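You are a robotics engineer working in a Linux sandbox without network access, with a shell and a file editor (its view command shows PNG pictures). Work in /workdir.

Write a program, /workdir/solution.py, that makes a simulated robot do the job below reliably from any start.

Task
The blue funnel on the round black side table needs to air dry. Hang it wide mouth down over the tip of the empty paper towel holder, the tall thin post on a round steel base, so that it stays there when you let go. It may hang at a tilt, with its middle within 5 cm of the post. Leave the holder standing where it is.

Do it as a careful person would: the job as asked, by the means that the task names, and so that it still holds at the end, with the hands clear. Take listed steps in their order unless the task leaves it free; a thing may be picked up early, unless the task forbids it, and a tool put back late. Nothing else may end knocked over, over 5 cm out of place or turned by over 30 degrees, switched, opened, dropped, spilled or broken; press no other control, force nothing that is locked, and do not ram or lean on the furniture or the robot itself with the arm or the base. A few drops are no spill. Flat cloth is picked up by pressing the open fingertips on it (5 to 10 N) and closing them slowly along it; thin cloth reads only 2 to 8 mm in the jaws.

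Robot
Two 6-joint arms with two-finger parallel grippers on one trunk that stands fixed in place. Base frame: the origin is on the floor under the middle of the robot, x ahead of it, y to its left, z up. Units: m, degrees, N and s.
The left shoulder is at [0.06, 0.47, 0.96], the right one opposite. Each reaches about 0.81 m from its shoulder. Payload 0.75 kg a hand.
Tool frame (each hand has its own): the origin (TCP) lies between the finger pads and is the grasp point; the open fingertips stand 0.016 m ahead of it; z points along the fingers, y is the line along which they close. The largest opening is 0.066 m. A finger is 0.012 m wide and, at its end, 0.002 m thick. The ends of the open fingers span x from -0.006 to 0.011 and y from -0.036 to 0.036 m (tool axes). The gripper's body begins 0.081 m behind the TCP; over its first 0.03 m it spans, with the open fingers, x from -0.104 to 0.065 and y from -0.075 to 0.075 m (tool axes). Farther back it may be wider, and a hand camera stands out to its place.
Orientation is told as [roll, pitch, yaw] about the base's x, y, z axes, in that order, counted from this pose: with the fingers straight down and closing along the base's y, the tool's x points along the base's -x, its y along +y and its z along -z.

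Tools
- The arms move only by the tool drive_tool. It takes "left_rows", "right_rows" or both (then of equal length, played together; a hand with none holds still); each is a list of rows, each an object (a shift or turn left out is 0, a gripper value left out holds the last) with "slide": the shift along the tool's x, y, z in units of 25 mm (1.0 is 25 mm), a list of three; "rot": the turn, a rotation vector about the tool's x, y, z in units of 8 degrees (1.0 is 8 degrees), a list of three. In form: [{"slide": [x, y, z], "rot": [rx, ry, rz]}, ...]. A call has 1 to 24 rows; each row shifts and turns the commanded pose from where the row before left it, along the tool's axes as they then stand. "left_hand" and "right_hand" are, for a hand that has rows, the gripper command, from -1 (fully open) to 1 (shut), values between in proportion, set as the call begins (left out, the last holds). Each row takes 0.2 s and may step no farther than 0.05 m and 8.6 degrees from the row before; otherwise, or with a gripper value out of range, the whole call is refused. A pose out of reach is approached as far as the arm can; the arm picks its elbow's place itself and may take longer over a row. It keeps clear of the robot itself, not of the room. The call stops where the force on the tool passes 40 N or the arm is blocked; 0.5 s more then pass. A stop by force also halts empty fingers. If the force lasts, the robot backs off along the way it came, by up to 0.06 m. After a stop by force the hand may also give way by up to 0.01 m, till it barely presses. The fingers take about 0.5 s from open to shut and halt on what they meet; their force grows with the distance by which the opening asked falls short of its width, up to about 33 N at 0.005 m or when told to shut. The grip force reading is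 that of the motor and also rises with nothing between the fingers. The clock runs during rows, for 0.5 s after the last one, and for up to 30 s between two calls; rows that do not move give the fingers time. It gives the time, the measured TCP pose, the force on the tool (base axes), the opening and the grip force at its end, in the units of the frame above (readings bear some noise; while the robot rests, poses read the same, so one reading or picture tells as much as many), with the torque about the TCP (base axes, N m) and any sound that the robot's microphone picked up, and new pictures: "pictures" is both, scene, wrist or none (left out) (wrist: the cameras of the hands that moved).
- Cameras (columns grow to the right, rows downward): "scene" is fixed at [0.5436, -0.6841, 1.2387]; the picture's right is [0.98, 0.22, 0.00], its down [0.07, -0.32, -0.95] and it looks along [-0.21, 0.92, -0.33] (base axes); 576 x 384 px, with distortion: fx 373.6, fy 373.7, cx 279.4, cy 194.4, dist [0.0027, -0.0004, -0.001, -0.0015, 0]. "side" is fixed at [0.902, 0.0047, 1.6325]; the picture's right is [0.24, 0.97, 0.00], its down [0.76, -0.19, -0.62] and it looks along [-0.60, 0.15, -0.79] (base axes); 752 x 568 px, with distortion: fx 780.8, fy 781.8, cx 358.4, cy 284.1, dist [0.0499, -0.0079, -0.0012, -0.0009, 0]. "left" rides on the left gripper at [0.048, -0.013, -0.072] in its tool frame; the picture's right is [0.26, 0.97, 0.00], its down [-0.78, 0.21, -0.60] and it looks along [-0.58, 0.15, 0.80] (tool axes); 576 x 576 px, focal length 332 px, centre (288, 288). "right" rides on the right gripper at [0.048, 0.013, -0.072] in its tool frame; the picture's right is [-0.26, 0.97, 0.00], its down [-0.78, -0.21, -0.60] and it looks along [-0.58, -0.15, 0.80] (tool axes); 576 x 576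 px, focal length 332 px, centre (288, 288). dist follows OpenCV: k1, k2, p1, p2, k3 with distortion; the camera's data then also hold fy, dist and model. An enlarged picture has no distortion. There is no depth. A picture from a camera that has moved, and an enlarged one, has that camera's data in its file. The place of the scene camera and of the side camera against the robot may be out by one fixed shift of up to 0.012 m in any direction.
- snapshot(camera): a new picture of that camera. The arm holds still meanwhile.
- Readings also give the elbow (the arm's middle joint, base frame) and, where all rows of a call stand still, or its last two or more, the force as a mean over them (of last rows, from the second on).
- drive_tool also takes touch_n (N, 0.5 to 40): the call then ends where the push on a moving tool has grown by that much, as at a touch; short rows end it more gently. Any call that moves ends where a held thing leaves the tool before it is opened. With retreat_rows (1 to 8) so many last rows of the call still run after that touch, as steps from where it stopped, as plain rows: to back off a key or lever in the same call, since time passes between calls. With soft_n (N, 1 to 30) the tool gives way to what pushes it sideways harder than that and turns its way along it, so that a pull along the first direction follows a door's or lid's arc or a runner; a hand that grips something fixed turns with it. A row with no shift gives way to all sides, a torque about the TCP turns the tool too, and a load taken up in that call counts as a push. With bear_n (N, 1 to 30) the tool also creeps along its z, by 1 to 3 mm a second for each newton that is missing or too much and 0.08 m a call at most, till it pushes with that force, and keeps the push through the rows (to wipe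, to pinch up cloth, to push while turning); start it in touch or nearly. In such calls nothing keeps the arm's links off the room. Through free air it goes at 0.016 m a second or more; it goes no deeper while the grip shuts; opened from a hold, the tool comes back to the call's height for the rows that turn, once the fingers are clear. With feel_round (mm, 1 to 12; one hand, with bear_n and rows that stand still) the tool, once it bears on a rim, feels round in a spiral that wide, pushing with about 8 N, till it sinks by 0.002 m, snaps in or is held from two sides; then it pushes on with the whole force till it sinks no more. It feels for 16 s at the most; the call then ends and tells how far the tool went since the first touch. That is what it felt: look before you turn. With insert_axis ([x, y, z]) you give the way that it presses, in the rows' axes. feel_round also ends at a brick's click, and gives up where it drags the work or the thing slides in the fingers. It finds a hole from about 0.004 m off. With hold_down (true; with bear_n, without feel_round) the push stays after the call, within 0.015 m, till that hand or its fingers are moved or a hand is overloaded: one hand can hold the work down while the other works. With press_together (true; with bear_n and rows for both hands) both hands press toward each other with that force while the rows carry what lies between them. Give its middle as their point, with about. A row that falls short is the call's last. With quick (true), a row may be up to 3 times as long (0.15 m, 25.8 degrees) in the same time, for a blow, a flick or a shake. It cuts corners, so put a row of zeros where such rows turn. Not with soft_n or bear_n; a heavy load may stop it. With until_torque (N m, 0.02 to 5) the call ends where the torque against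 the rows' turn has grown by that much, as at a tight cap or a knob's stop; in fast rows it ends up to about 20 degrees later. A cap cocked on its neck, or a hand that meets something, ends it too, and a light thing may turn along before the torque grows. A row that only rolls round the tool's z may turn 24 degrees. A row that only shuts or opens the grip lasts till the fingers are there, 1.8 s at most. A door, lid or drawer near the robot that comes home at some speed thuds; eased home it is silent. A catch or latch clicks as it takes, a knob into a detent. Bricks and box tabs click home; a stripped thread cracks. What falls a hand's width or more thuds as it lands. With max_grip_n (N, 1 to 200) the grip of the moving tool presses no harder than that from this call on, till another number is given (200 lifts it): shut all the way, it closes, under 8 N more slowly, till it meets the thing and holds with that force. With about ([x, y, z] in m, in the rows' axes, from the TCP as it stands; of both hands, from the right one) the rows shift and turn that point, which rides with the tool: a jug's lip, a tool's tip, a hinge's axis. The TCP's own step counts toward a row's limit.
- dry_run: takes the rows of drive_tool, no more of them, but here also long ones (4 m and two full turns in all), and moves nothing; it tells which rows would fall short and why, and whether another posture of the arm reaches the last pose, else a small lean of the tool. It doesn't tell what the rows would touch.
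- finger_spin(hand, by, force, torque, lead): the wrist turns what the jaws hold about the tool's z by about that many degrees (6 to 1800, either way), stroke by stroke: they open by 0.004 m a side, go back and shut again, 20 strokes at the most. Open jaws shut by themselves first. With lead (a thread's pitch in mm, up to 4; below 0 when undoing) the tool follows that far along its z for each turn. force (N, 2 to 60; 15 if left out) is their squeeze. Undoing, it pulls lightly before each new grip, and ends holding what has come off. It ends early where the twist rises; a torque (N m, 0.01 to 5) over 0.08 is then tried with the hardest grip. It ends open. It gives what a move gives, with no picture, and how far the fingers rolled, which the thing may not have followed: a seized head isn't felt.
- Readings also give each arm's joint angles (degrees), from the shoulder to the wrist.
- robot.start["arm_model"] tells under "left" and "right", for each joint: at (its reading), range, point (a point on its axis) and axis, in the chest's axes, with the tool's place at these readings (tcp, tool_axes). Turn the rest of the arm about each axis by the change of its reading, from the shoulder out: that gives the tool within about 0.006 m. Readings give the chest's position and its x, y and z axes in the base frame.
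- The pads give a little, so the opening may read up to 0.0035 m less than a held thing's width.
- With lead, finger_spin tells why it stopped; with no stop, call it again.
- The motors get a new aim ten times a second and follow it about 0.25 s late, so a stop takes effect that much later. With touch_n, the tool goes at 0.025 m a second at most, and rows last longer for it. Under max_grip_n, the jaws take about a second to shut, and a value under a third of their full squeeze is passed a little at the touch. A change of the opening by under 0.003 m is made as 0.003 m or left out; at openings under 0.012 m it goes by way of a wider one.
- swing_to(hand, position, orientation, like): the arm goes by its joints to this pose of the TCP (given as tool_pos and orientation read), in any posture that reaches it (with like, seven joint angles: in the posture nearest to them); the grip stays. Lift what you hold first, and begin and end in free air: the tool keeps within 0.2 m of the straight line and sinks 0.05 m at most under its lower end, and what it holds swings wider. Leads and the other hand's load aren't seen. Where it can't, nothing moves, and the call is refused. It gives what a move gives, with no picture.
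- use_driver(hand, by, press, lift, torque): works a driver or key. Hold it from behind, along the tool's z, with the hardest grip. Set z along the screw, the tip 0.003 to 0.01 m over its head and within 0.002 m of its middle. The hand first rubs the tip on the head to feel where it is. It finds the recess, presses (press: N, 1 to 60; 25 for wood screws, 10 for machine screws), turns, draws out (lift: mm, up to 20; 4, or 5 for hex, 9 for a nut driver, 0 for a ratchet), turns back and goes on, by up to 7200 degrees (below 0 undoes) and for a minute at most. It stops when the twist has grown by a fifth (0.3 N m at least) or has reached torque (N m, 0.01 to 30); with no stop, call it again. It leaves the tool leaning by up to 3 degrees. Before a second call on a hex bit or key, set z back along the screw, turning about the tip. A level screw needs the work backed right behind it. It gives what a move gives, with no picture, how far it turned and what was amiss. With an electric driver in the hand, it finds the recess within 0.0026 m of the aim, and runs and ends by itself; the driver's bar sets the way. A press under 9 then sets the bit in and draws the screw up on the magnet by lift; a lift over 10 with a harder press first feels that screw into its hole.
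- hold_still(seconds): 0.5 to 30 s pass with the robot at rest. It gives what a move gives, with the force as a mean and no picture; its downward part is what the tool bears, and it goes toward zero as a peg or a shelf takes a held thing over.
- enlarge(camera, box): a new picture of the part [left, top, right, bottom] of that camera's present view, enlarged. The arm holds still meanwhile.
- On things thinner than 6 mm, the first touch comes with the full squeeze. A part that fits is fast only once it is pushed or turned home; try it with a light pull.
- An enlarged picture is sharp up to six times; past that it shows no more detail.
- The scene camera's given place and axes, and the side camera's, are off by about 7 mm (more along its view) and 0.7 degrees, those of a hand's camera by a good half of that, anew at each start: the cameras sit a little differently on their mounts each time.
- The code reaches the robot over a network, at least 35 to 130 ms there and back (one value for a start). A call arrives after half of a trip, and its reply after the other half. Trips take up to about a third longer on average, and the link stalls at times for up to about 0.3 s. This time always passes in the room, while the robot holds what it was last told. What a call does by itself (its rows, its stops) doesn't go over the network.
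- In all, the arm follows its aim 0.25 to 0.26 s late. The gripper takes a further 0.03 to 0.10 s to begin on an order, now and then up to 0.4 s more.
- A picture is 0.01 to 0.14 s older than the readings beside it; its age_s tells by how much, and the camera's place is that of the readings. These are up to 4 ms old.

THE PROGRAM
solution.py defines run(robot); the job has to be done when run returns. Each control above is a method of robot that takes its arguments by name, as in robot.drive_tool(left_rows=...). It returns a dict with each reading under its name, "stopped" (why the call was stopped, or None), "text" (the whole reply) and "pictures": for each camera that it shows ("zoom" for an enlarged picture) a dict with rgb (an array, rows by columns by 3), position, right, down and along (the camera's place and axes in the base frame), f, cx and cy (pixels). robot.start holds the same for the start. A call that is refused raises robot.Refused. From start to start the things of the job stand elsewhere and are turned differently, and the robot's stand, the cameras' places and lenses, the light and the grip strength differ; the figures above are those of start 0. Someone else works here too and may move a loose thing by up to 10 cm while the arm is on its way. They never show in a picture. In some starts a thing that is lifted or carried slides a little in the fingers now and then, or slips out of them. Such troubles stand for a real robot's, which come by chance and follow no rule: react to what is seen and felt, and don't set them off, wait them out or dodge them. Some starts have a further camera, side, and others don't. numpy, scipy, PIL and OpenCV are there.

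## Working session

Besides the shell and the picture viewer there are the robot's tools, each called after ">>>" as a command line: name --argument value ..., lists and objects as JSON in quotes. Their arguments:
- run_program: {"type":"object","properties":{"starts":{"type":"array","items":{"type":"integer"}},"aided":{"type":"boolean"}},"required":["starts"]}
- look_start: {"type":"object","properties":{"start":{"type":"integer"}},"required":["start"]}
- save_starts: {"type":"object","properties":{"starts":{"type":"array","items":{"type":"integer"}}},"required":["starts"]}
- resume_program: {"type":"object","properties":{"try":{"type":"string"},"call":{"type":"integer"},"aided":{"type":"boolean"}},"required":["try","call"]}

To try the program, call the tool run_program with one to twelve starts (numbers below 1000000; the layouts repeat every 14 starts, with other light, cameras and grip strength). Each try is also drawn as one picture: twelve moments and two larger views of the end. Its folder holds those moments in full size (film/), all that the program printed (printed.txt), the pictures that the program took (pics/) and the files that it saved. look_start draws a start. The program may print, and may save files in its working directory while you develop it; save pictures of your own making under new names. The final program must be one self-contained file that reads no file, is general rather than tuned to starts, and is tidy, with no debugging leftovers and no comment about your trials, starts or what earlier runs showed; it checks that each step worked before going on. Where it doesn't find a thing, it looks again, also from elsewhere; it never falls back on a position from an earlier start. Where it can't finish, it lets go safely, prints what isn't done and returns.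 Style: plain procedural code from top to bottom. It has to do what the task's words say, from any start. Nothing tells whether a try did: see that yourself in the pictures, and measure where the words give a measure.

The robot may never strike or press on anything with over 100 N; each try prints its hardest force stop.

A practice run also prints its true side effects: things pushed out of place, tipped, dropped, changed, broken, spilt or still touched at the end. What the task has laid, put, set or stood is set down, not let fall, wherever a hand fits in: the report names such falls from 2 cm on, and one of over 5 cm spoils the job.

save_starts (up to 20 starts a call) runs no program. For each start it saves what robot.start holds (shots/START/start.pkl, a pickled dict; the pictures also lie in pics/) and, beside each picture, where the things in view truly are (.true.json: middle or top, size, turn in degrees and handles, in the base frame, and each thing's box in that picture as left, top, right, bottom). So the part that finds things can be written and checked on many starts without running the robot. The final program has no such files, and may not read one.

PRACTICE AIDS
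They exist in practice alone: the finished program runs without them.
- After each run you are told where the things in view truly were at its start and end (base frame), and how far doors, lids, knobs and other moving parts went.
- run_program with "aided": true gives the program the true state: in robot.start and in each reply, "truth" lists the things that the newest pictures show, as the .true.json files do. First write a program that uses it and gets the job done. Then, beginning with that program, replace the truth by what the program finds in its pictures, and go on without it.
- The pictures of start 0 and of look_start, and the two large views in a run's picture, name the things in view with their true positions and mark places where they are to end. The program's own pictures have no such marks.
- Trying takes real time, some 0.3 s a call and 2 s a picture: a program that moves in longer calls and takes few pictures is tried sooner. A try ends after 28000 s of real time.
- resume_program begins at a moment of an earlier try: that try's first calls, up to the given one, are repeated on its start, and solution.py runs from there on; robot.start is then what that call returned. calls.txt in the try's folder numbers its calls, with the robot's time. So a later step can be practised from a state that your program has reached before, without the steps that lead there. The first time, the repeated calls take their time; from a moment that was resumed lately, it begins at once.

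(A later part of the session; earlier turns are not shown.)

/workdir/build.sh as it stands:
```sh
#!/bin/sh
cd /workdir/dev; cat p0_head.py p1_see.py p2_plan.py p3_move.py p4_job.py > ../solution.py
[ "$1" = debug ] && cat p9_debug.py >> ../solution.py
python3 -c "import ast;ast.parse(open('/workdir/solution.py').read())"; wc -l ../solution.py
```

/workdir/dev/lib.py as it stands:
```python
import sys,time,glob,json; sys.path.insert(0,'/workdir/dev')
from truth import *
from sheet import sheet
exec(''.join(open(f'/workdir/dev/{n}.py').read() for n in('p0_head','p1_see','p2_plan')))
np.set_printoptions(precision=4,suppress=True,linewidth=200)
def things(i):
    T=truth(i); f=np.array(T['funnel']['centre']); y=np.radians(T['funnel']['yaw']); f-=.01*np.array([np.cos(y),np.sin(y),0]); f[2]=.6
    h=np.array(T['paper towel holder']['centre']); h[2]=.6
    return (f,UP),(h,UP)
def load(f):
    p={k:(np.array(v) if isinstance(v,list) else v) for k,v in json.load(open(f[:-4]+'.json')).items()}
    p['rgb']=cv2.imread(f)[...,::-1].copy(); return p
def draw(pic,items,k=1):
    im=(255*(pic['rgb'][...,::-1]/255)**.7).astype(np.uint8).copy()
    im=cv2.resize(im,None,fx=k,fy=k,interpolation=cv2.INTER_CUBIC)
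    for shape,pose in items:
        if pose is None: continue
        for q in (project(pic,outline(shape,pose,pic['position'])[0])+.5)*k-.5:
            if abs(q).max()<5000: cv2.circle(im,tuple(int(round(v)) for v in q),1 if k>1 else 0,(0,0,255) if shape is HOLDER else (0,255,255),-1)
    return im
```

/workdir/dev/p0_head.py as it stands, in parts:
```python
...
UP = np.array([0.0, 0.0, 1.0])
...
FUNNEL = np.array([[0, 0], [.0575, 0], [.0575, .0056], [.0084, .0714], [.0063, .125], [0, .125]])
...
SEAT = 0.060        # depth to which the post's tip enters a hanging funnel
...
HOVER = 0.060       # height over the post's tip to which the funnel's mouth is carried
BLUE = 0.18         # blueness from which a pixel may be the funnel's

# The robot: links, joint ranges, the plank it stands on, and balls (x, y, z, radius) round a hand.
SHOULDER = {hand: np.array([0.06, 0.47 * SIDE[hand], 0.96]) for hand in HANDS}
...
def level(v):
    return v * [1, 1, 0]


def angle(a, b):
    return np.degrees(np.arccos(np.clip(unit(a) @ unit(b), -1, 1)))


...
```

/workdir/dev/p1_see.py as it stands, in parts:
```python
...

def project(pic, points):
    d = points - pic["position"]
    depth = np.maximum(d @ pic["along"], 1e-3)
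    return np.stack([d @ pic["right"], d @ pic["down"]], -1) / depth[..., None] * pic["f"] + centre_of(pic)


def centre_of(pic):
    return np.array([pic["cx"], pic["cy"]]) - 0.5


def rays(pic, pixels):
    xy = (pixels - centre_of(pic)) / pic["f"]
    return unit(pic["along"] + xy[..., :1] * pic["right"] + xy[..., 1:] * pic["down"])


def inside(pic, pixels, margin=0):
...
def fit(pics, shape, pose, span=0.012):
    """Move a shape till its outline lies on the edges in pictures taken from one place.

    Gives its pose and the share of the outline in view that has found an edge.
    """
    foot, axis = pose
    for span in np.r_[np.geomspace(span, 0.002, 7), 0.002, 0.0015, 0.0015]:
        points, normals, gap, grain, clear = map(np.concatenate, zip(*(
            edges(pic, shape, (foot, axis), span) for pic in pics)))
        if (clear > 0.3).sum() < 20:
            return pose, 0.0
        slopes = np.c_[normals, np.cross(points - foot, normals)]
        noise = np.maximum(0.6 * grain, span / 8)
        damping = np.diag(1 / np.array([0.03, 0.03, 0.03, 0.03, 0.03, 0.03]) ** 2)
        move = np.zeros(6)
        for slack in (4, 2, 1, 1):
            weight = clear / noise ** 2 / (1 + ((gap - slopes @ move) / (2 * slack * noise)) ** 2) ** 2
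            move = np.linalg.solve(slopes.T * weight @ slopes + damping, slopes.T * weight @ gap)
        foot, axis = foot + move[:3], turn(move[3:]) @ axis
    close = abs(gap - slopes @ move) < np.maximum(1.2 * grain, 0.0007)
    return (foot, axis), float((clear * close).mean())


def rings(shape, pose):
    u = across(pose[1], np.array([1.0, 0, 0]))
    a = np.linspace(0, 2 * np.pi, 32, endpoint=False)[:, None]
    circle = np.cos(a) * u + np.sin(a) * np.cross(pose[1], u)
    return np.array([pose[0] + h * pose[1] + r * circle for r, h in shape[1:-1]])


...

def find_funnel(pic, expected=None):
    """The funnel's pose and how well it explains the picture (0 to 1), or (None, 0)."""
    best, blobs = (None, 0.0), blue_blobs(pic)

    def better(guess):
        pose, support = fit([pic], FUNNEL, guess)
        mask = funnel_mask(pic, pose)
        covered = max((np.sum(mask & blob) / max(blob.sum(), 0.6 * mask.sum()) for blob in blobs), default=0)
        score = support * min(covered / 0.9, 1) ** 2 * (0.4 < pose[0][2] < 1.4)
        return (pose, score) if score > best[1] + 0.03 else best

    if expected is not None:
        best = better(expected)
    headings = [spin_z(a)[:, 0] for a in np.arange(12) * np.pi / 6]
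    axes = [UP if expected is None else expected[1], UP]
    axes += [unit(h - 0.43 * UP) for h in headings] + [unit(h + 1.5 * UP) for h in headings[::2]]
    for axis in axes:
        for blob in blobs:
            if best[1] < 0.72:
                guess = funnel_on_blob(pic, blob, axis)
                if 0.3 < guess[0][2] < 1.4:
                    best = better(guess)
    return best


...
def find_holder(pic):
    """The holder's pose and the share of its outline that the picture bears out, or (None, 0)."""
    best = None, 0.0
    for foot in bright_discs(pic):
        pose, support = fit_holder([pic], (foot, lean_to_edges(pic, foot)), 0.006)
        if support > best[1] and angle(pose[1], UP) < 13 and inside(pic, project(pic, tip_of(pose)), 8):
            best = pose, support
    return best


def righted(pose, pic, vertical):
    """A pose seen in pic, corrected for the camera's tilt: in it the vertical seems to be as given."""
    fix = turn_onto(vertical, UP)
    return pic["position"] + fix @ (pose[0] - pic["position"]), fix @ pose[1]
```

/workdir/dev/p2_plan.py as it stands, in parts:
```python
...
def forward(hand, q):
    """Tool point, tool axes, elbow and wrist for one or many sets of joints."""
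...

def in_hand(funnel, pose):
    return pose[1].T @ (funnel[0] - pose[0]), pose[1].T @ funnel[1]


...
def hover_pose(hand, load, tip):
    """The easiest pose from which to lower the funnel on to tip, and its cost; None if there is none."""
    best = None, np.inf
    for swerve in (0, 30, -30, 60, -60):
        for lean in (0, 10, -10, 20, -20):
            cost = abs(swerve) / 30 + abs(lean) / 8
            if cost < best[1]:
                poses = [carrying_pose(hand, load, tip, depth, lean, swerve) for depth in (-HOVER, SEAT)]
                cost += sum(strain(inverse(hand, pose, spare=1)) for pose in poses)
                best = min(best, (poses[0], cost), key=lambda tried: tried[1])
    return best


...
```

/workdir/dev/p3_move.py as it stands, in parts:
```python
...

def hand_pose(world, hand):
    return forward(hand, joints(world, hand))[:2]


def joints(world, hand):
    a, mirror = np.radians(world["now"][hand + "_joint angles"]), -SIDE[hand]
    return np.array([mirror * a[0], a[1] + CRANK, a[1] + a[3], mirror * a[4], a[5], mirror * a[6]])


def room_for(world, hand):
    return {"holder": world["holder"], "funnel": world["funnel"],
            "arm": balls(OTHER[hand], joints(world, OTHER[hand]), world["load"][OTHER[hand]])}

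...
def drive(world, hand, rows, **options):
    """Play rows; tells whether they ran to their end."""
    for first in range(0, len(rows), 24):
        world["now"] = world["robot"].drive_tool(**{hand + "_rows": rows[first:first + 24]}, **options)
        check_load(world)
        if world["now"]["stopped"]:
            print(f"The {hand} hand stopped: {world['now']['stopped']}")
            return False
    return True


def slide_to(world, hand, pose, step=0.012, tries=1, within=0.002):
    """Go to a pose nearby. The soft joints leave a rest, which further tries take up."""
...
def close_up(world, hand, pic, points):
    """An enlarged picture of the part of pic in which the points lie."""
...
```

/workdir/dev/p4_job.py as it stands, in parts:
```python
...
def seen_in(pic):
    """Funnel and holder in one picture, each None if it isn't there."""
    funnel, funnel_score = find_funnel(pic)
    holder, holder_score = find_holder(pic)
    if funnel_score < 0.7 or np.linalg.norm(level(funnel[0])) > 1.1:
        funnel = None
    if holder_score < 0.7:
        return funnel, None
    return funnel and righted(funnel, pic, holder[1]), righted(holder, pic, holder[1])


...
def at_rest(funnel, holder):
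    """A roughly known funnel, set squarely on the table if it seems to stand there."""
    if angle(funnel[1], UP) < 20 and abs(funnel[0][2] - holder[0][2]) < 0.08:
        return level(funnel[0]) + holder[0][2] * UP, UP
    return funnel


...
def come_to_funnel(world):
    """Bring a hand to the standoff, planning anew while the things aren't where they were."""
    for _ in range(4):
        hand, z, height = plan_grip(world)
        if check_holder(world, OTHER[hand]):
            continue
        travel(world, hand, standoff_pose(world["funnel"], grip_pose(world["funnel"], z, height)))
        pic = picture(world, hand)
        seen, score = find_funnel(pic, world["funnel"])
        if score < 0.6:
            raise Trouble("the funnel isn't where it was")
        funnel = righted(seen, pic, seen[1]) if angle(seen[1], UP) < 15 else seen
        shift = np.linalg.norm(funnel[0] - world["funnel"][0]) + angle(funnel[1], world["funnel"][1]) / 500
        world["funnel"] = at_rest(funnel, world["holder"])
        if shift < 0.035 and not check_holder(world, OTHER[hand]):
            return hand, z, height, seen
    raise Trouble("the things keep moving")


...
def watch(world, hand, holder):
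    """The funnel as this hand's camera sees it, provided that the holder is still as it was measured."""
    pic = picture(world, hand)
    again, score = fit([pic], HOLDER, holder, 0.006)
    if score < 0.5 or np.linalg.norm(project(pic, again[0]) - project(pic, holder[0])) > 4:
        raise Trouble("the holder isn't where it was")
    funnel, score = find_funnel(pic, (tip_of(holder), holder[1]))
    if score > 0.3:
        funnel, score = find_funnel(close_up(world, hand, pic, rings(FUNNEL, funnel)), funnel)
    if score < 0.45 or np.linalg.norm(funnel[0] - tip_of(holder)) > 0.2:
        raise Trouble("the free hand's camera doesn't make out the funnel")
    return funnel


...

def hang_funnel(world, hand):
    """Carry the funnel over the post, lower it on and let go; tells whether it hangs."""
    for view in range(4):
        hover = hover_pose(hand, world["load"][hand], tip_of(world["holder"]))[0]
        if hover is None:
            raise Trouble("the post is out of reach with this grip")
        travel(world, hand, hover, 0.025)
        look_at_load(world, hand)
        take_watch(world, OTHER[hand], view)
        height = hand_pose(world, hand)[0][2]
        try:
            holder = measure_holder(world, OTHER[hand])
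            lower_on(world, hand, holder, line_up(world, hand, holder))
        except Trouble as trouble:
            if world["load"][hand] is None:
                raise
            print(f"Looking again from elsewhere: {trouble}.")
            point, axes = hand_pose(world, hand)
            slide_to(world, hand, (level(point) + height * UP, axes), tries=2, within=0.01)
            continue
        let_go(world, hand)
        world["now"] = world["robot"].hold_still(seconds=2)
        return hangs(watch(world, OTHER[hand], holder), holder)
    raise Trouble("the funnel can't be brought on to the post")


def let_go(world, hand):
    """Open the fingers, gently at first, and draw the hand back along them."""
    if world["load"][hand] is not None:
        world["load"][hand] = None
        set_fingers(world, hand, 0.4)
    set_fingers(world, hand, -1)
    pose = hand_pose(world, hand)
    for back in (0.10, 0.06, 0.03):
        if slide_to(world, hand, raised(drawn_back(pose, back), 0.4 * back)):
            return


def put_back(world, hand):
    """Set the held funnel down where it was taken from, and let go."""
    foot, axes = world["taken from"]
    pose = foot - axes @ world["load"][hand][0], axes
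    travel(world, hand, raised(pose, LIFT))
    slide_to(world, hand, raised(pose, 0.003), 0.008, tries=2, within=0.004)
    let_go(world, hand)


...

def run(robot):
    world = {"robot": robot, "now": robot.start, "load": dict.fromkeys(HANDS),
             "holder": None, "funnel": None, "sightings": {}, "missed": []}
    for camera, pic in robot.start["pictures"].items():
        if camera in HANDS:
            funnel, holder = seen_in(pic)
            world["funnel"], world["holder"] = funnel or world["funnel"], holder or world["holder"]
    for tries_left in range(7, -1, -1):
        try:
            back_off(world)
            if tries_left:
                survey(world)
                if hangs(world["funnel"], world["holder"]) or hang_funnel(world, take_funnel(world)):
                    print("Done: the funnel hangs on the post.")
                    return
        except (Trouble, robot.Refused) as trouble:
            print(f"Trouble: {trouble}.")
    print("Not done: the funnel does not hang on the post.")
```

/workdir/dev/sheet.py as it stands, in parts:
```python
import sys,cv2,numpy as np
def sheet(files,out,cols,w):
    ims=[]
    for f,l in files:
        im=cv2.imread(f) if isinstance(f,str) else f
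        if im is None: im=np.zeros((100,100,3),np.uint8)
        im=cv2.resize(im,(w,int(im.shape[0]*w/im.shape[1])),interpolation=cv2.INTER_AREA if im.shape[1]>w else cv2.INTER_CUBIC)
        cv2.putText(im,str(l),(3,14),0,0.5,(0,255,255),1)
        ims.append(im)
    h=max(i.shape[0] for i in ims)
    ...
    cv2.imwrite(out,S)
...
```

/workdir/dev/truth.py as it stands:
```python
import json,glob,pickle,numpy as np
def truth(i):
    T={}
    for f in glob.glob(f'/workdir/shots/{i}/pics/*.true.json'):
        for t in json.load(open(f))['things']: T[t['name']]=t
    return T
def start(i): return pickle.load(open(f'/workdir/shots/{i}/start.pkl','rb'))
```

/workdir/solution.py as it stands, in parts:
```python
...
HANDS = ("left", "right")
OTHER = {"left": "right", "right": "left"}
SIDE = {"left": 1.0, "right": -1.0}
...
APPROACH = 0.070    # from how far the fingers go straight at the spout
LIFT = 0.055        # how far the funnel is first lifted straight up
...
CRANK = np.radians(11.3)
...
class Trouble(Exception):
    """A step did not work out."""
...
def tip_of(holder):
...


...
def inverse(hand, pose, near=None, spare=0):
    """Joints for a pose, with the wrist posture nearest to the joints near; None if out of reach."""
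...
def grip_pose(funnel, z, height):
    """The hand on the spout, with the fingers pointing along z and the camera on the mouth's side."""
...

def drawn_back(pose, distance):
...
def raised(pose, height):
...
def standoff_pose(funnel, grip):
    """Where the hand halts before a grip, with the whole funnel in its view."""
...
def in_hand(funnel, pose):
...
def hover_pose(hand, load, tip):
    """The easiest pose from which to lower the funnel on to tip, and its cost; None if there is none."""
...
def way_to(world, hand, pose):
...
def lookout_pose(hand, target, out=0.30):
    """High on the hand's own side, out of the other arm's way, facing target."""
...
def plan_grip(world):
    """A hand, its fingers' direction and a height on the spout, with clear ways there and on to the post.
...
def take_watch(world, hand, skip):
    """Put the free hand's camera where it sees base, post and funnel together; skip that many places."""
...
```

View /workdir/dev/a.jpg

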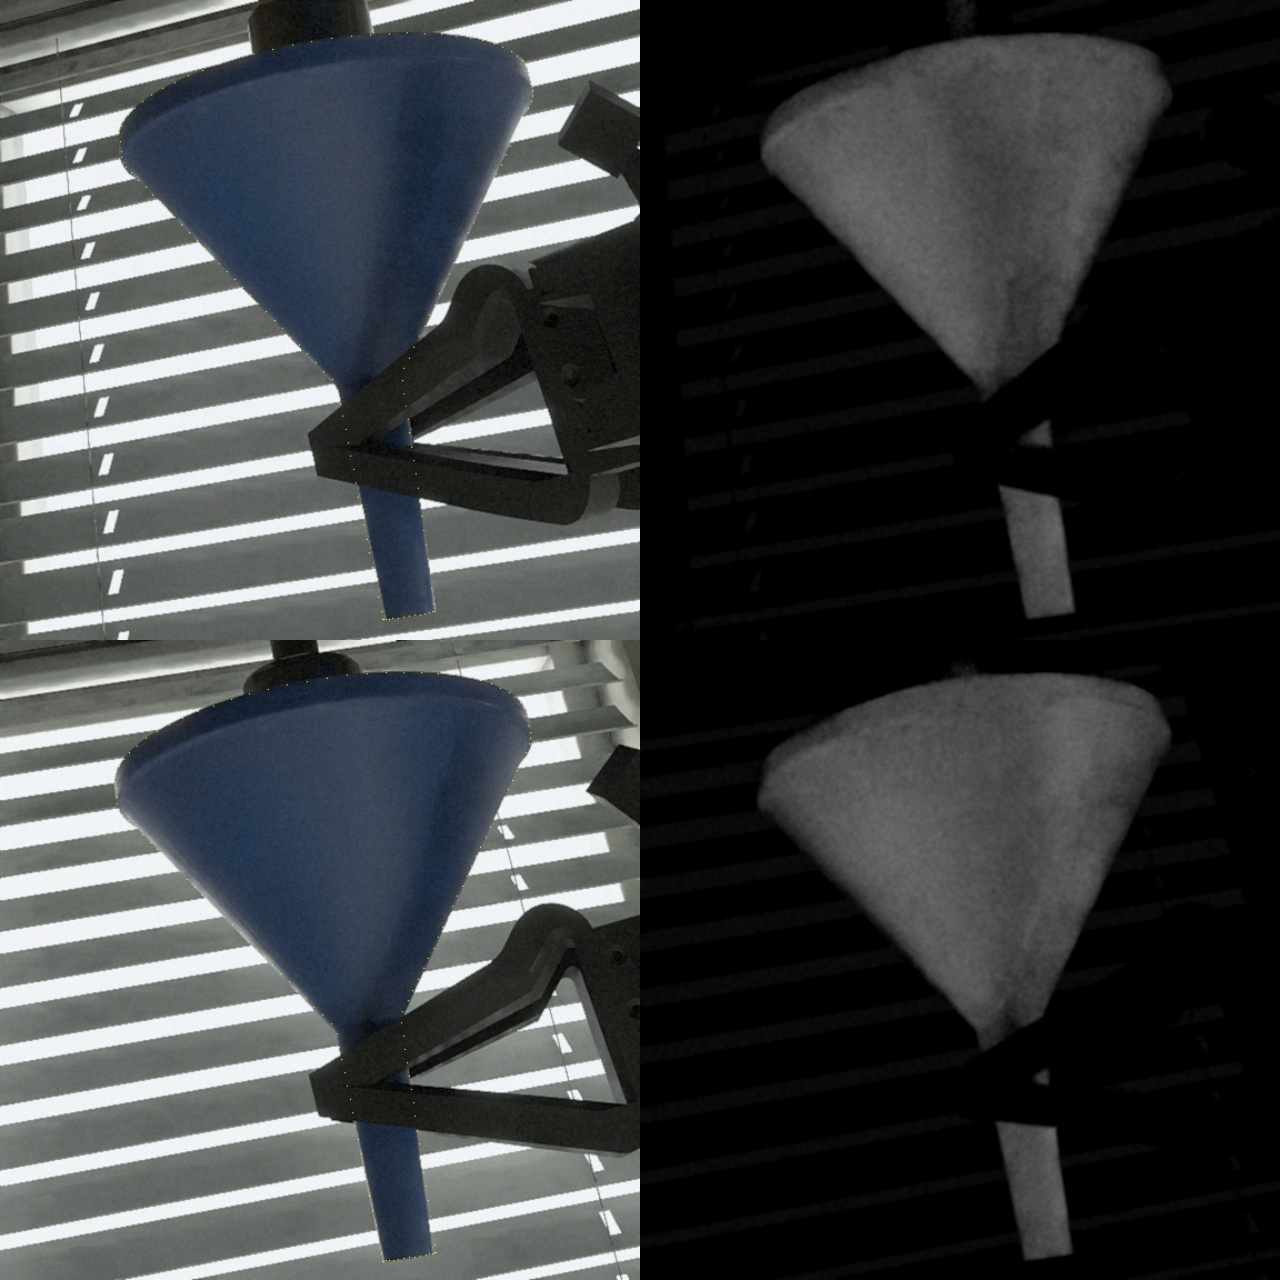

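```bash
cd /workdir && python3 - <<'EOF'
p='dev/p4_job.py'; s=open(p).read()
def rep(a,b):
    global s
    assert s.count(a)==1,a
    s=s.replace(a,b)
rep('''        funnel, score = find_funnel(close_up(world, hand, pic, rings(FUNNEL, funnel)), funnel)
''','''        finer, finer_score = find_funnel(close_up(world, hand, pic, rings(FUNNEL, funnel)), funnel)
        if finer_score > score / 2:
            funnel, score = finer, max(score, finer_score)
''')
rep('''        funnel = righted(seen, pic, seen[1]) if angle(seen[1], UP) < 15 else seen
        shift = np.linalg.norm(funnel[0] - world["funnel"][0]) + angle(funnel[1], world["funnel"][1]) / 500
        world["funnel"] = at_rest(funnel, world["holder"])
''','''        funnel = at_rest(righted(seen, pic, seen[1]) if angle(seen[1], UP) < UPRIGHT else seen, world["holder"])
        shift = np.linalg.norm(funnel[0] - world["funnel"][0]) + angle(funnel[1], world["funnel"][1]) / 500
        world["funnel"] = funnel
''')
rep('angle(funnel[1], UP) < 20 and','angle(funnel[1], UP) < UPRIGHT and')
open(p,'w').write(s)
p='dev/p0_head.py'; s=open(p).read()
rep('''BLUE = 0.18 ''','''UPRIGHT = 14        # degrees of lean that a standing thing may seem to have through the cameras' errors
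BLUE = 0.18 ''')
open(p,'w').write(s)
p='dev/p1_see.py'; s=open(p).read()
rep('angle(pose[1], UP) < 13 and','angle(pose[1], UP) < UPRIGHT and')
open(p,'w').write(s)
EOF
./build.sh; nproc; python3 - <<'EOF'
import glob,re
# apparent tilts of the standing funnel at the standoff and of the holder
T=[];H=[]
for f in glob.glob('/workdir/runs/01[0-2]_start*/log.txt'):
    L=open(f).read().split('\n'); after=False
    for l in L:
        if l.startswith('PLAN'): after=True
        m=re.match(r'  funnel ([\d.]+) .* tilt ([\d.]+)',l)
        if m and after: T.append((float(m[2]),float(m[1]),f[-19:-8])); after=False
        m=re.match(r'  holder ([\d.]+) .* tilt ([\d.]+)',l)
        if m and float(m[1])>.7: H.append((float(m[2]),float(m[1]),f[-19:-8]))
print(sorted(T)[-8:]); print(sorted(H)[-8:])
EOF
```

```text
1056 ../solution.py
2
[(3.8, 0.96, '012_start63'), (4.0, 0.91, '011_start55'), (4.0, 0.96, '011_start55'), (4.3, 0.89, '012_start64'), (4.3, 0.96, '012_start64'), (4.3, 0.97, '010_start50'), (4.7, 0.97, '010_start41'), (5.0, 0.96, '012_start69')]
[(6.8, 0.9, '012_start65'), (6.9, 0.91, '012_start65'), (7.1, 0.89, '012_start65'), (7.2, 0.88, '010_start51'), (7.3, 0.85, '010_start51'), (7.3, 0.87, '010_start51'), (7.4, 0.9, '012_start65'), (7.5, 0.84, '010_start51')]
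```

```bash
cd /workdir/dev && export OMP_NUM_THREADS=1 && cat > t_rand.py <<'EOF'
import sys,time; sys.path.insert(0,'/workdir')
from multiprocessing import Pool
import numpy as np
exec(open('/workdir/solution.py').read())
def readings(q):
    out={}
    for h in HANDS:
        a=q[h]; m=-SIDE[h]
        out[h+'_joint angles']=np.degrees([m*a[0],a[1]-CRANK,0,a[2]-(a[1]-CRANK),m*a[3],a[4],m*a[5]])
    return out
def one(i):
    r=np.random.default_rng(i)
    while True:
        f=np.array([r.uniform(.25,.64),r.uniform(-.26,.26),.6]); h=np.array([r.uniform(.32,.71),r.uniform(-.2,.2),.6])
        if .19<np.linalg.norm(f-h)<.4: break
    if i%2:
        while True:
            a=r.uniform(0,6.3); g=f+r.uniform(.05,.1)*np.array([np.cos(a),np.sin(a),0])
            if np.linalg.norm(g-h)>.14: f=g; break
    q={k:inverse(k,lookout_pose(k,h)) for k in HANDS}
    if any(v is None for v in q.values()): return i,f,h,'no lookout'
    world={'now':readings(q),'load':dict.fromkeys(HANDS),'holder':(h,UP),'funnel':(f,UP),'missed':[],'sightings':{}}
    try:
        hand,z,height=plan_grip(world)
        grip=grip_pose(world['funnel'],z,height)
        def go(hand,pose,what):
            way=way_to(world,hand,pose)
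            if way is None: raise Trouble('no way '+what)
            q[hand]=way[-1]; world['now']=readings(q)
        go(hand,standoff_pose(world['funnel'],grip),'standoff'); go(hand,drawn_back(grip,APPROACH),'pre')
        q[hand]=inverse(hand,raised(grip,LIFT),q[hand],-4); world['now']=readings(q)
        world['load'][hand]=in_hand(world['funnel'],grip)
        go(hand,hover_pose(hand,world['load'][hand],tip_of(world['holder']))[0],'hover')
        globals()['travel']=lambda w,hand,pose,within=0: go(hand,pose,'watch')
        take_watch(world,OTHER[hand],0)
        return i,f,h,'ok'
    except Trouble as t: return i,f,h,str(t)
if __name__=='__main__':
    with Pool(4) as p: R=p.map(one,range(240),4)
    bad=[r for r in R if r[3]!='ok']; print(len(bad),'of',len(R))
    for i,f,h,w in bad: print(i,f[:2].round(2),h[:2].round(2),round(np.linalg.norm(f-h),2),w)
EOF
time python3 t_rand.py
```

```text
18 of 240
4 [0.62 0.01] [ 0.7  -0.17] 0.19 neither hand can take the funnel and reach the post with it
28 [0.58 0.2 ] [ 0.62 -0.19] 0.39 neither hand can take the funnel and reach the post with it
40 [0.53 0.1 ] [ 0.69 -0.18] 0.32 neither hand can take the funnel and reach the post with it
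56 [ 0.53 -0.25] [0.7  0.09] 0.38 neither hand can take the funnel and reach the post with it
119 [0.63 0.07] [ 0.64 -0.14] 0.21 neither hand can take the funnel and reach the post with it
133 [ 0.41 -0.17] [0.64 0.15] 0.4 neither hand can take the funnel and reach the post with it
150 [0.52 0.12] [ 0.64 -0.16] 0.3 neither hand can take the funnel and reach the post with it
159 [ 0.67 -0.  ] [0.71 0.16] 0.17 neither hand can take the funnel and reach the post with it
176 [ 0.6  -0.18] [0.68 0.15] 0.34 neither hand can take the funnel and reach the post with it
177 [ 0.62 -0.11] [0.63 0.16] 0.27 neither hand can take the funnel and reach the post with it
179 [0.6  0.17] [ 0.69 -0.15] 0.33 neither hand can take the funnel and reach the post with it
183 [0.63 0.12] [ 0.59 -0.17] 0.29 neither hand can take the funnel and reach the post with it
190 [ 0.46 -0.22] [0.71 0.06] 0.37 neither hand can take the funnel and reach the post with it
196 [ 0.59 -0.04] [0.6  0.17] 0.21 neither hand can take the funnel and reach the post with it
206 [ 0.6 -0.2] [0.65 0.14] 0.35 neither hand can take the funnel and reach the post with it
215 [ 0.55 -0.24] [0.71 0.14] 0.42 neither hand can take the funnel and reach the post with it
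220 [ 0.6  -0.17] [0.67 0.17] 0.34 neither hand can take the funnel and reach the post with it
236 [ 0.57 -0.1 ] [0.68 0.09] 0.22 neither hand can take the funnel and reach the post with it
real	0m41.129s
user	1m20.236s
sys	0m0.222s
```

```bash
cd /workdir/dev && export OMP_NUM_THREADS=1 && python3 - <<'EOF'
s=open('t_rand.py').read()
a=s.index("    r=np.random"); b=s.index("    q={k:")
s=s[:a]+'''    T=truth(i//16); f=np.array(T['funnel']['centre']); y=np.radians(T['funnel']['yaw']); f-=.01*np.array([np.cos(y),np.sin(y),0]); f[2]=.6
    h=np.array(T['paper towel holder']['centre']); h[2]=.6
    a=i%16*np.pi/8; f=f+.1*np.array([np.cos(a),np.sin(a),0])
    if np.linalg.norm(f-h)<.135: return i,f,h,'ok'
'''+s[b:]
s=s.replace("import numpy as np","import numpy as np\nfrom truth import truth").replace('range(240)','range(14*16)').replace("print(i,f","print(i//16,f")
open('t_nudge.py','w').write(s)
EOF
time python3 t_nudge.py; grep -h "round side table" -r ../shots --include=*.true.json -l | head; python3 - <<'EOF'
import json,glob
seen={}
for f in sorted(glob.glob('/workdir/shots/*/pics/*.true.json')):
    d=json.load(open(f))
    for t in (d if isinstance(d,list) else d.get('things',[])):
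        if 'table' in t['name']: seen[int(f.split('/')[3])%14]=t
for k in sorted(seen): print(k,seen[k])
EOF
```

```text
3 of 224
3 [0.15 0.19] [0.49 0.15] 0.33 neither hand can take the funnel and reach the post with it
11 [ 0.7  -0.12] [0.53 0.08] 0.26 neither hand can take the funnel and reach the post with it
11 [ 0.68 -0.09] [0.53 0.08] 0.22 neither hand can take the funnel and reach the post with it
real	0m39.770s
user	1m17.093s
sys	0m0.303s
```

```bash
cd /workdir && python3 - <<'EOF'
import pickle,json
s=pickle.load(open('shots/0/start.pkl','rb'))
m=s['arm_model']['right']
print(json.dumps(m)[:1800])
EOF
grep -h -o "row [0-9]*: [^\"]*" runs/01*/log.txt | sed 's/row [0-9]*: //; s/[0-9.]\+/N/g' | cut -c1-150 | sort | uniq -c | sort -rn | head; grep -h -o "^   t.* q \[[-0-9]*, [0-9]*," runs/01*/log.txt | awk -F'q \\[' '{print $2}' | awk -F, '{print $2}' | sort -n | tail -3
```

```text
{"at": [60.85, 30.37, 0.0, 27.25, 0.15, 123.13, 60.76], "range": [[-175.0, 175.0], [-104.0, 70.0], [0.0, 0.0], [2.0, 178.0], [-175.0, 175.0], [-105.0, 126.0], [-175.0, 175.0]], "point": [[0.06, -0.47, -0.0481], [0.06, -0.47, 0.0], [0.06, -0.47, 0.0], [0.1589, -0.2927, 0.2287], [0.2412, -0.1452, 0.3358], [0.2824, -0.0714, 0.3894], [0.2815, -0.0725, 0.2846]], "axis": [[0.0, 0.0, 1.0], [-0.8733, 0.4872, 0.0], [0.0, 0.0, 0.0], [-0.8733, 0.4872, 0.0], [0.4114, 0.7375, 0.5355], [-0.874, 0.4859, 0.0022], [-0.0083, -0.0104, -0.9999]], "slides": [false, false, false, false, false, false, false], "tcp": [0.2808, -0.0735, 0.1896], "tool_axes": [[-1.0, -0.0021, 0.0076], [-0.0021, 0.9999, -0.0103], [-0.0075, -0.0104, -0.9999]]}
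      9 the arm can't take that pose from this posture; short by N m and N degrees)
      4 the arm would meet the robot's body; short by N m and N degrees)
      1 the arm is stretched; short by N m and N degrees)']
 70
 70
 70
```

```bash
cd /workdir/dev && export OMP_NUM_THREADS=1 && python3 - <<'EOF'
s=open('t_rand.py').read()
a=s.index("        f=np.array([r.uniform"); b=s.index("    if i%2")
s=s[:a]+'''        f=np.array([r.uniform(.24,.7),r.uniform(-.4,.4),.6]); h=np.array([r.uniform(.28,.76),r.uniform(-.35,.35),.6])
        if .17<np.linalg.norm(f-h)<.45 and any(np.linalg.norm(level(f-S))<.66 and np.linalg.norm(level(h-S))<.77 and np.linalg.norm(level(f-S))>.28 for S in SHOULDER.values()): break
'''+s[b:].replace('if i%2','if 0').replace('range(240)','range(600)').replace('Pool(4)','Pool(2)')
open('t_rand2.py','w').write(s)
EOF
time python3 t_rand2.py
```

```text
0 of 600
real	1m35.520s
user	3m6.394s
sys	0m0.322s
```

```bash
cd /workdir && python3 -m pyflakes solution.py 2>&1 | head; python3 - <<'EOF'
import ast,re
src=open('solution.py').read(); t=ast.parse(src)
names=[n.name for n in t.body if isinstance(n,(ast.FunctionDef,ast.ClassDef))]
for n in t.body:
    if isinstance(n,ast.Assign):
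        names+=[x.id for tt in n.targets for x in ast.walk(tt) if isinstance(x,ast.Name)]
for n in names:
    c=len(re.findall(r'\b'+n+r'\b',src))
    if c<2: print('unused',n)
for f in t.body:
    if isinstance(f,ast.FunctionDef):
        st={x.id for x in ast.walk(f) if isinstance(x,ast.Name) and isinstance(x.ctx,ast.Store)}|{a.arg for a in f.args.args}
        ld={x.id for x in ast.walk(f) if isinstance(x,ast.Name) and isinstance(x.ctx,ast.Load)}
        if st-ld-{'_'}: print(f.name,st-ld)
print(max(map(len,src.split('\n'))), sum(len(l)>110 for l in src.split('\n')))
print([f.name for f in t.body if isinstance(f,ast.FunctionDef) and not ast.get_docstring(f)])
EOF
grep -n -i -E "start [0-9]|trial|debug|truth|earlier run|open\(" solution.py
```

```text
python3.13: No module named pyflakes
unused run
119 9
['unit', 'level', 'angle', 'turn', 'tip_of', 'project', 'centre_of', 'rays', 'inside', 'sample', 'rings', 'funnel_mask', 'spin_z', 'spin_y', 'joint_line', 'heading', 'drawn_back', 'raised', 'in_hand', 'hand_pose', 'joints', 'room_for', 'holds_spout', 'check_load', 'way_to', 'set_fingers', 'picture', 'run']
```

```bash
cd /workdir/dev && export OMP_NUM_THREADS=1 && cat > t_fp.py <<'EOF'
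from lib import *
from multiprocessing import Pool
def one(f):
    p=load(f); pose,s=find_funnel(p)
    return f,pose,s
if __name__=='__main__':
    fs=sorted(glob.glob('../runs/013_start9/pics/*.png'))[22:110]+sorted(glob.glob('../runs/016_start14/pics/*.png'))[22:80]
    fs=[f for f in fs if 'left' in f or 'right' in f]
    with Pool(2) as P: R=P.map(one,fs)
    R=sorted([r for r in R if r[1] is not None],key=lambda r:-r[2])
    for r in R[:10]: print(r[0],r[1][0],round(r[2],2))
    cv2.imwrite('a.jpg',np.hstack([draw(load(r[0]),[(FUNNEL,r[1])]) for r in [r for r in R if r[1][0][2]>.8][:3]]))
EOF
python3 t_fp.py
```

```text
../runs/013_start9/pics/244_right.png [ 0.94   -0.2427  1.0712] 0.68
../runs/013_start9/pics/183_right.png [ 0.9602 -0.2374  1.0657] 0.68
../runs/013_start9/pics/129_right.png [ 1.2449 -0.2095  0.9839] 0.58
../runs/013_start9/pics/149_left.png [1.1799 0.0605 1.005 ] 0.56
../runs/013_start9/pics/253_right.png [ 1.0444 -0.2516  1.0368] 0.5
../runs/013_start9/pics/248_right.png [ 0.9302 -0.2365  1.0678] 0.5
../runs/013_start9/pics/233_left.png [1.0175 0.1046 1.0715] 0.5
../runs/013_start9/pics/192_right.png [ 0.9877 -0.2602  1.0543] 0.49
../runs/013_start9/pics/147_right.png [ 0.9255 -0.2579  1.0721] 0.48
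../runs/013_start9/pics/172_left.png [1.0161 0.1041 1.0719] 0.47
```

View /workdir/dev/a.jpg

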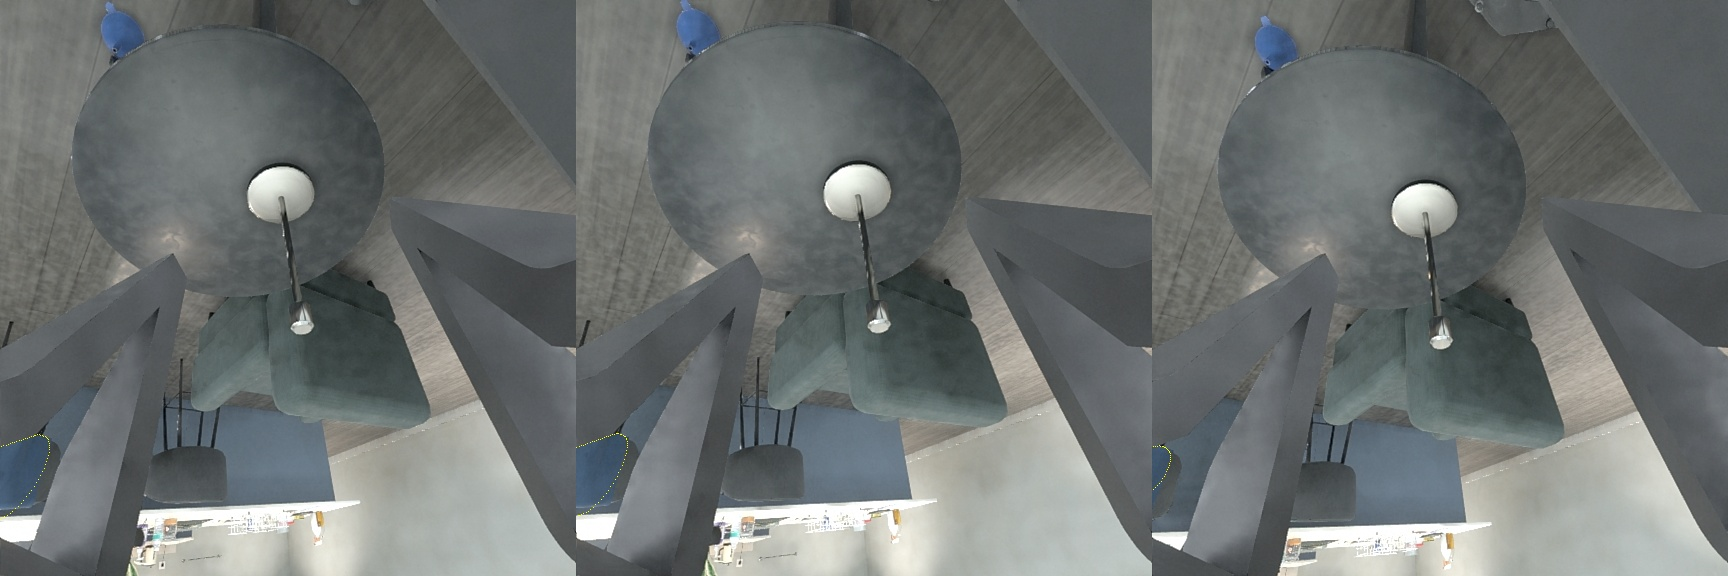

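```bash
cd /workdir && python3 - <<'EOF'
def edit(p,*pairs):
    s=open(p).read()
    for a,b in pairs:
        assert s.count(a)==1,a
        s=s.replace(a,b)
    open(p,'w').write(s)
edit('dev/p1_see.py',
('''def find_funnel(pic, expected=None):''','''def near_robot(point, slack=0.0):
    """Whether a point lies in the space that the arms work in; blue things beyond it are the room's."""
    out = min(np.linalg.norm(level(point - SHOULDER[hand])) for hand in HANDS)
    return out < 0.85 + slack and 0.4 - slack < point[2] < 1.4


def find_funnel(pic, expected=None):'''),
('(0.4 < pose[0][2] < 1.4)','near_robot(pose[0])'),
('if 0.3 < guess[0][2] < 1.4:','if near_robot(guess[0], 0.1):'),
('np.diag(1 / np.array([0.03, 0.03, 0.03, 0.03, 0.03, 0.03]) ** 2)','np.eye(6) / 0.03 ** 2'),
('''def project(pic, points):
    d = points - pic["position"]
    depth = np.maximum(d @ pic["along"], 1e-3)
    return np.stack([d @ pic["right"], d @ pic["down"]], -1) / depth[..., None] * pic["f"] + centre_of(pic)


def centre_of(pic):
    return np.array([pic["cx"], pic["cy"]]) - 0.5
''','''def centre_of(pic):
    return np.array([pic["cx"], pic["cy"]]) - 0.5


def project(pic, points):
    d = points - pic["position"]
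    depth = np.maximum(d @ pic["along"], 1e-3)
    return np.stack([d @ pic["right"], d @ pic["down"]], -1) / depth[..., None] * pic["f"] + centre_of(pic)
'''),
('''def rings(shape, pose):
''','''def rings(shape, pose):
    """Circles of points round a turned shape, one at each corner of its profile."""
'''))
edit('dev/p3_move.py',
('''def hand_pose(world, hand):
    return forward(hand, joints(world, hand))[:2]


def joints(world, hand):
    a, mirror = np.radians(world["now"][hand + "_joint angles"]), -SIDE[hand]
    return np.array([mirror * a[0], a[1] + CRANK, a[1] + a[3], mirror * a[4], a[5], mirror * a[6]])
''','''def joints(world, hand):
    a, mirror = np.radians(world["now"][hand + "_joint angles"]), -SIDE[hand]
    return np.array([mirror * a[0], a[1] + CRANK, a[1] + a[3], mirror * a[4], a[5], mirror * a[6]])


def hand_pose(world, hand):
    return forward(hand, joints(world, hand))[:2]
'''))
edit('dev/p2_plan.py',
('''def in_hand(funnel, pose):
''','''def in_hand(funnel, pose):
    """The funnel's pose in the tool axes of a hand at pose."""
'''),
('"""The easiest pose from which to lower the funnel on to tip, and its cost; None if there is none."""',
 '"""The easiest pose from which to lower the funnel on to tip (None if there is none), and its cost."""'))
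s=open('dev/p4_job.py').read()
a=s.index('def let_go('); b=s.index('def put_back(')
letgo=s[a:b]; s=s[:a]+s[b:]
letgo=letgo.replace('and draw the hand back along them."""','and draw the hand back along them; tells if it got clear."""').replace('''            return

''','''            return True
    return False

''')
s=s.replace('def hang_funnel(',letgo+'def hang_funnel(')
open('dev/p4_job.py','w').write(s)
edit('dev/p4_job.py',
('if funnel_score < 0.7 or np.linalg.norm(level(funnel[0])) > 1.1:','if funnel_score < 0.7:'),
('''        let_go(world, hand)
        world["now"] =''','''        world["funnel"] = tip_of(world["holder"]) - SEAT * UP, UP
        if not let_go(world, hand):
            raise Trouble("the hand can't draw back from the funnel")
        world["now"] ='''),
('''def run(robot):
''','''def run(robot):
    """Look, take and hang; after any trouble back off and begin again with a fresh look."""
'''),
('''    for tries_left in range(7, -1, -1):''','''    for tries_left in range(TRIES, -1, -1):'''))
edit('dev/p0_head.py',
('''BLUE = 0.18         # blueness from which a pixel may be the funnel's
''','''BLUE = 0.18         # blueness from which a pixel may be the funnel's
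TRIES = 7           # how often the job is begun before it is given up
'''))
EOF
./build.sh && sed -n '/^def let_go/,$p' solution.py && cd dev && export OMP_NUM_THREADS=1 && python3 t_fp.py 2>&1 | head -5
```

```text
1069 ../solution.py
def let_go(world, hand):
    """Open the fingers, gently at first, and draw the hand back along them; tells if it got clear."""
    if world["load"][hand] is not None:
        world["load"][hand] = None
        set_fingers(world, hand, 0.4)
    set_fingers(world, hand, -1)
    pose = hand_pose(world, hand)
    for back in (0.10, 0.06, 0.03):
        if slide_to(world, hand, raised(drawn_back(pose, back), 0.4 * back)):
            return True
    return False


def hang_funnel(world, hand):
    """Carry the funnel over the post, lower it on and let go; tells whether it hangs."""
    for view in range(4):
        hover = hover_pose(hand, world["load"][hand], tip_of(world["holder"]))[0]
        if hover is None:
            raise Trouble("the post is out of reach with this grip")
        travel(world, hand, hover, 0.025)
        look_at_load(world, hand)
        take_watch(world, OTHER[hand], view)
        height = hand_pose(world, hand)[0][2]
        try:
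            holder = measure_holder(world, OTHER[hand])
            lower_on(world, hand, holder, line_up(world, hand, holder))
        except Trouble as trouble:
            if world["load"][hand] is None:
                raise
            print(f"Looking again from elsewhere: {trouble}.")
            point, axes = hand_pose(world, hand)
            slide_to(world, hand, (level(point) + height * UP, axes), tries=2, within=0.01)
            continue
        world["funnel"] = tip_of(world["holder"]) - SEAT * UP, UP
        if not let_go(world, hand):
            raise Trouble("the hand can't draw back from the funnel")
        world["now"] = world["robot"].hold_still(seconds=2)
        return hangs(watch(world, OTHER[hand], holder), holder)
    raise Trouble("the funnel can't be brought on to the post")


def put_back(world, hand):
    """Set the held funnel down where it was taken from, and let go."""
    foot, axes = world["taken from"]
    pose = foot - axes @ world["load"][hand][0], axes
    travel(world, hand, raised(pose, LIFT))
    slide_to(world, hand, raised(pose, 0.003), 0.008, tries=2, within=0.004)
    let_go(world, hand)


def back_off(world):
    """After trouble: put a held funnel back, open the hands and draw them away from the things."""
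    for hand in HANDS:
        if world["load"][hand] is not None:
            put_back(world, hand)
        elif world["now"][hand + "_width"] < 0.06 or hand_pose(world, hand)[0][2] < 0.77:
            let_go(world, hand)


def run(robot):
    """Look, take and hang; after any trouble back off and begin again with a fresh look."""
    world = {"robot": robot, "now": robot.start, "load": dict.fromkeys(HANDS),
             "holder": None, "funnel": None, "sightings": {}, "missed": []}
    for camera, pic in robot.start["pictures"].items():
        if camera in HANDS:
            funnel, holder = seen_in(pic)
            world["funnel"], world["holder"] = funnel or world["funnel"], holder or world["holder"]
    for tries_left in range(TRIES, -1, -1):
        try:
            back_off(world)
            if tries_left:
                survey(world)
                if hangs(world["funnel"], world["holder"]) or hang_funnel(world, take_funnel(world)):
                    print("Done: the funnel hangs on the post.")
                    return
        except (Trouble, robot.Refused) as trouble:
            print(f"Trouble: {trouble}.")
    print("Not done: the funnel does not hang on the post.")
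../runs/013_start9/pics/183_right.png [ 0.87   -0.2721  1.0741] 0.42
../runs/013_start9/pics/209_right.png [ 0.8799 -0.2636  1.0779] 0.36
../runs/013_start9/pics/244_right.png [ 0.8467 -0.2758  1.076 ] 0.35
../runs/013_start9/pics/248_right.png [ 0.795  -0.2359  1.0881] 0.29
../runs/013_start9/pics/058_right.png [ 0.8098 -0.2355  1.086 ] 0.29
```

```bash
cd /workdir && ./build.sh debug && sed -n 24,36p runs/016_start20/calls.txt
```

```text
1123 ../solution.py
24 32.5 s drive_tool
25 34.1 s drive_tool
26 36.1 s drive_tool
27 38.8 s drive_tool
28 39.8 s drive_tool
29 39.8 s snapshot
30 42.8 s drive_tool
31 42.8 s snapshot
32 43.3 s snapshot
33 47.6 s drive_tool
34 47.7 s snapshot
35 48.2 s snapshot
36 50.1 s drive_tool
```

>>> resume_program --try "016_start20" --call 29

```text
start 20: the program ran to its end; ended at 91 s after 48 calls; force stops 0; side effects: none; picture: runs/017_start20/film.png
truly, at the start (base frame, m): funnel middle [0.41, -0.19, 0.662], turned 1.0 degrees; paper towel holder middle [0.338, 0.002, 0.776], turned 149.0 degrees
truly, at the end (base frame, m): funnel middle [0.345, -0.004, 0.956], turned -38.0 degrees; paper towel holder middle [0.338, 0.002, 0.776], turned 149.0 degrees
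Done: the funnel hangs on the post.
```

```bash
cd /workdir && ./build.sh && md5sum solution.py && tail -5 solution.py
```

```text
1069 ../solution.py
99768cb495d0d46474473122875090d3  solution.py
                    print("Done: the funnel hangs on the post.")
                    return
        except (Trouble, robot.Refused) as trouble:
            print(f"Trouble: {trouble}.")
    print("Not done: the funnel does not hang on the post.")
```

>>> run_program --starts '[75,76,77,78,79,80,81,82,83,84,85,86]'

```text
start 75: the program ran to its end; ended at 55 s after 50 calls; force stops 0; side effects: none; picture: runs/018_start75/film.png
truly, at the start (base frame, m): funnel middle [0.368, 0.067, 0.662], turned 132.0 degrees; paper towel holder middle [0.599, -0.026, 0.776], turned 88.0 degrees
truly, at the end (base frame, m): funnel middle [0.594, -0.017, 0.956], turned 110.0 degrees; paper towel holder middle [0.599, -0.026, 0.776], turned 88.0 degrees
Done: the funnel hangs on the post.

start 76: the program ran to its end; ended at 81 s after 64 calls; force stops 0; side effects: none; picture: runs/018_start76/film.png
truly, at the start (base frame, m): funnel middle [0.41, -0.19, 0.662], turned 1.0 degrees; paper towel holder middle [0.338, 0.002, 0.776], turned 149.0 degrees
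truly, at the end (base frame, m): funnel middle [0.347, -0.004, 0.956], turned -30.0 degrees; paper towel holder middle [0.338, 0.002, 0.776], turned 149.0 degrees
Trouble: the funnel isn't where it was.
Done: the funnel hangs on the post.

start 77: the program ran to its end; ended at 70 s after 58 calls; force stops 0; side effects: none; picture: runs/018_start77/film.png
truly, at the start (base frame, m): funnel middle [0.311, 0.21, 0.662], turned 93.0 degrees; paper towel holder middle [0.487, -0.056, 0.776], turned -151.0 degrees
truly, at the end (base frame, m): funnel middle [0.48, -0.048, 0.956], turned 133.0 degrees; paper towel holder middle [0.487, -0.056, 0.776], turned -151.0 degrees
Done: the funnel hangs on the post.

start 78: the program ran to its end; ended at 70 s after 60 calls; force stops 0; side effects: none; picture: runs/018_start78/film.png
truly, at the start (base frame, m): funnel middle [0.364, 0.073, 0.662], turned -148.0 degrees; paper towel holder middle [0.699, 0.1, 0.776], turned -161.0 degrees
truly, at the end (base frame, m): funnel middle [0.693, 0.093, 0.956], turned -112.0 degrees; paper towel holder middle [0.699, 0.1, 0.776], turned -161.0 degrees
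Done: the funnel hangs on the post.

start 79: the program ran to its end; ended at 53 s after 51 calls; force stops 0; side effects: none; picture: runs/018_start79/film.png
truly, at the start (base frame, m): funnel middle [0.559, -0.21, 0.662], turned 31.0 degrees; paper towel holder middle [0.546, 0.003, 0.776], turned 8.0 degrees
truly, at the end (base frame, m): funnel middle [0.553, 0.011, 0.956], turned 46.0 degrees; paper towel holder middle [0.546, 0.003, 0.776], turned 8.0 degrees
Done: the funnel hangs on the post.

start 80: the program ran to its end; ended at 58 s after 55 calls; force stops 0; side effects: none; picture: runs/018_start80/film.png
truly, at the start (base frame, m): funnel middle [0.437, 0.215, 0.662], turned 180.0 degrees; paper towel holder middle [0.565, -0.006, 0.776], turned -46.0 degrees
truly, at the end (base frame, m): funnel middle [0.556, -0.005, 0.956], turned 172.0 degrees; paper towel holder middle [0.565, -0.006, 0.776], turned -46.0 degrees
Done: the funnel hangs on the post.

start 81: the program ran to its end; ended at 61 s after 55 calls; force stops 0; side effects: none; picture: runs/018_start81/film.png
truly, at the start (base frame, m): funnel middle [0.614, -0.152, 0.662], turned 48.0 degrees; paper towel holder middle [0.532, 0.082, 0.776], turned 146.0 degrees
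truly, at the end (base frame, m): funnel middle [0.534, 0.09, 0.957], turned 66.0 degrees; paper towel holder middle [0.532, 0.082, 0.776], turned 146.0 degrees
Done: the funnel hangs on the post.

start 82: the program ran to its end; ended at 57 s after 55 calls; force stops 0; side effects: none; picture: runs/018_start82/film.png
truly, at the start (base frame, m): funnel middle [0.618, -0.214, 0.662], turned 168.0 degrees; paper towel holder middle [0.461, 0.1, 0.776], turned -156.0 degrees
truly, at the end (base frame, m): funnel middle [0.452, 0.097, 0.956], turned -159.0 degrees; paper towel holder middle [0.461, 0.1, 0.776], turned -156.0 degrees
Done: the funnel hangs on the post.

start 83: the program ran to its end; ended at 57 s after 57 calls; force stops 0; side effects: none; picture: runs/018_start83/film.png
truly, at the start (base frame, m): funnel middle [0.599, -0.24, 0.662], turned 73.0 degrees; paper towel holder middle [0.425, 0.024, 0.776], turned 102.0 degrees
truly, at the end (base frame, m): funnel middle [0.423, 0.034, 0.956], turned 104.0 degrees; paper towel holder middle [0.425, 0.024, 0.776], turned 102.0 degrees
Done: the funnel hangs on the post.

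start 84: the program ran to its end; ended at 57 s after 53 calls; force stops 0; side effects: none; picture: runs/018_start84/film.png
truly, at the start (base frame, m): funnel middle [0.357, -0.023, 0.662], turned -159.0 degrees; paper towel holder middle [0.625, 0.167, 0.776], turned -107.0 degrees
truly, at the end (base frame, m): funnel middle [0.619, 0.159, 0.956], turned -129.0 degrees; paper towel holder middle [0.625, 0.167, 0.776], turned -107.0 degrees
Done: the funnel hangs on the post.

start 85: the program ran to its end; ended at 57 s after 53 calls; force stops 0; side effects: none; picture: runs/018_start85/film.png
truly, at the start (base frame, m): funnel middle [0.376, -0.079, 0.662], turned -97.0 degrees; paper towel holder middle [0.539, 0.143, 0.776], turned -71.0 degrees
truly, at the end (base frame, m): funnel middle [0.542, 0.133, 0.956], turned -72.0 degrees; paper towel holder middle [0.539, 0.143, 0.776], turned -71.0 degrees
Done: the funnel hangs on the post.

start 86: the program ran to its end; ended at 63 s after 55 calls; force stops 0; side effects: none; picture: runs/018_start86/film.png
truly, at the start (base frame, m): funnel middle [0.309, 0.195, 0.662], turned -143.0 degrees; paper towel holder middle [0.55, 0.071, 0.776], turned 59.0 degrees
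truly, at the end (base frame, m): funnel middle [0.551, 0.06, 0.955], turned -87.0 degrees; paper towel holder middle [0.55, 0.071, 0.776], turned 59.0 degrees
Done: the funnel hangs on the post.
```

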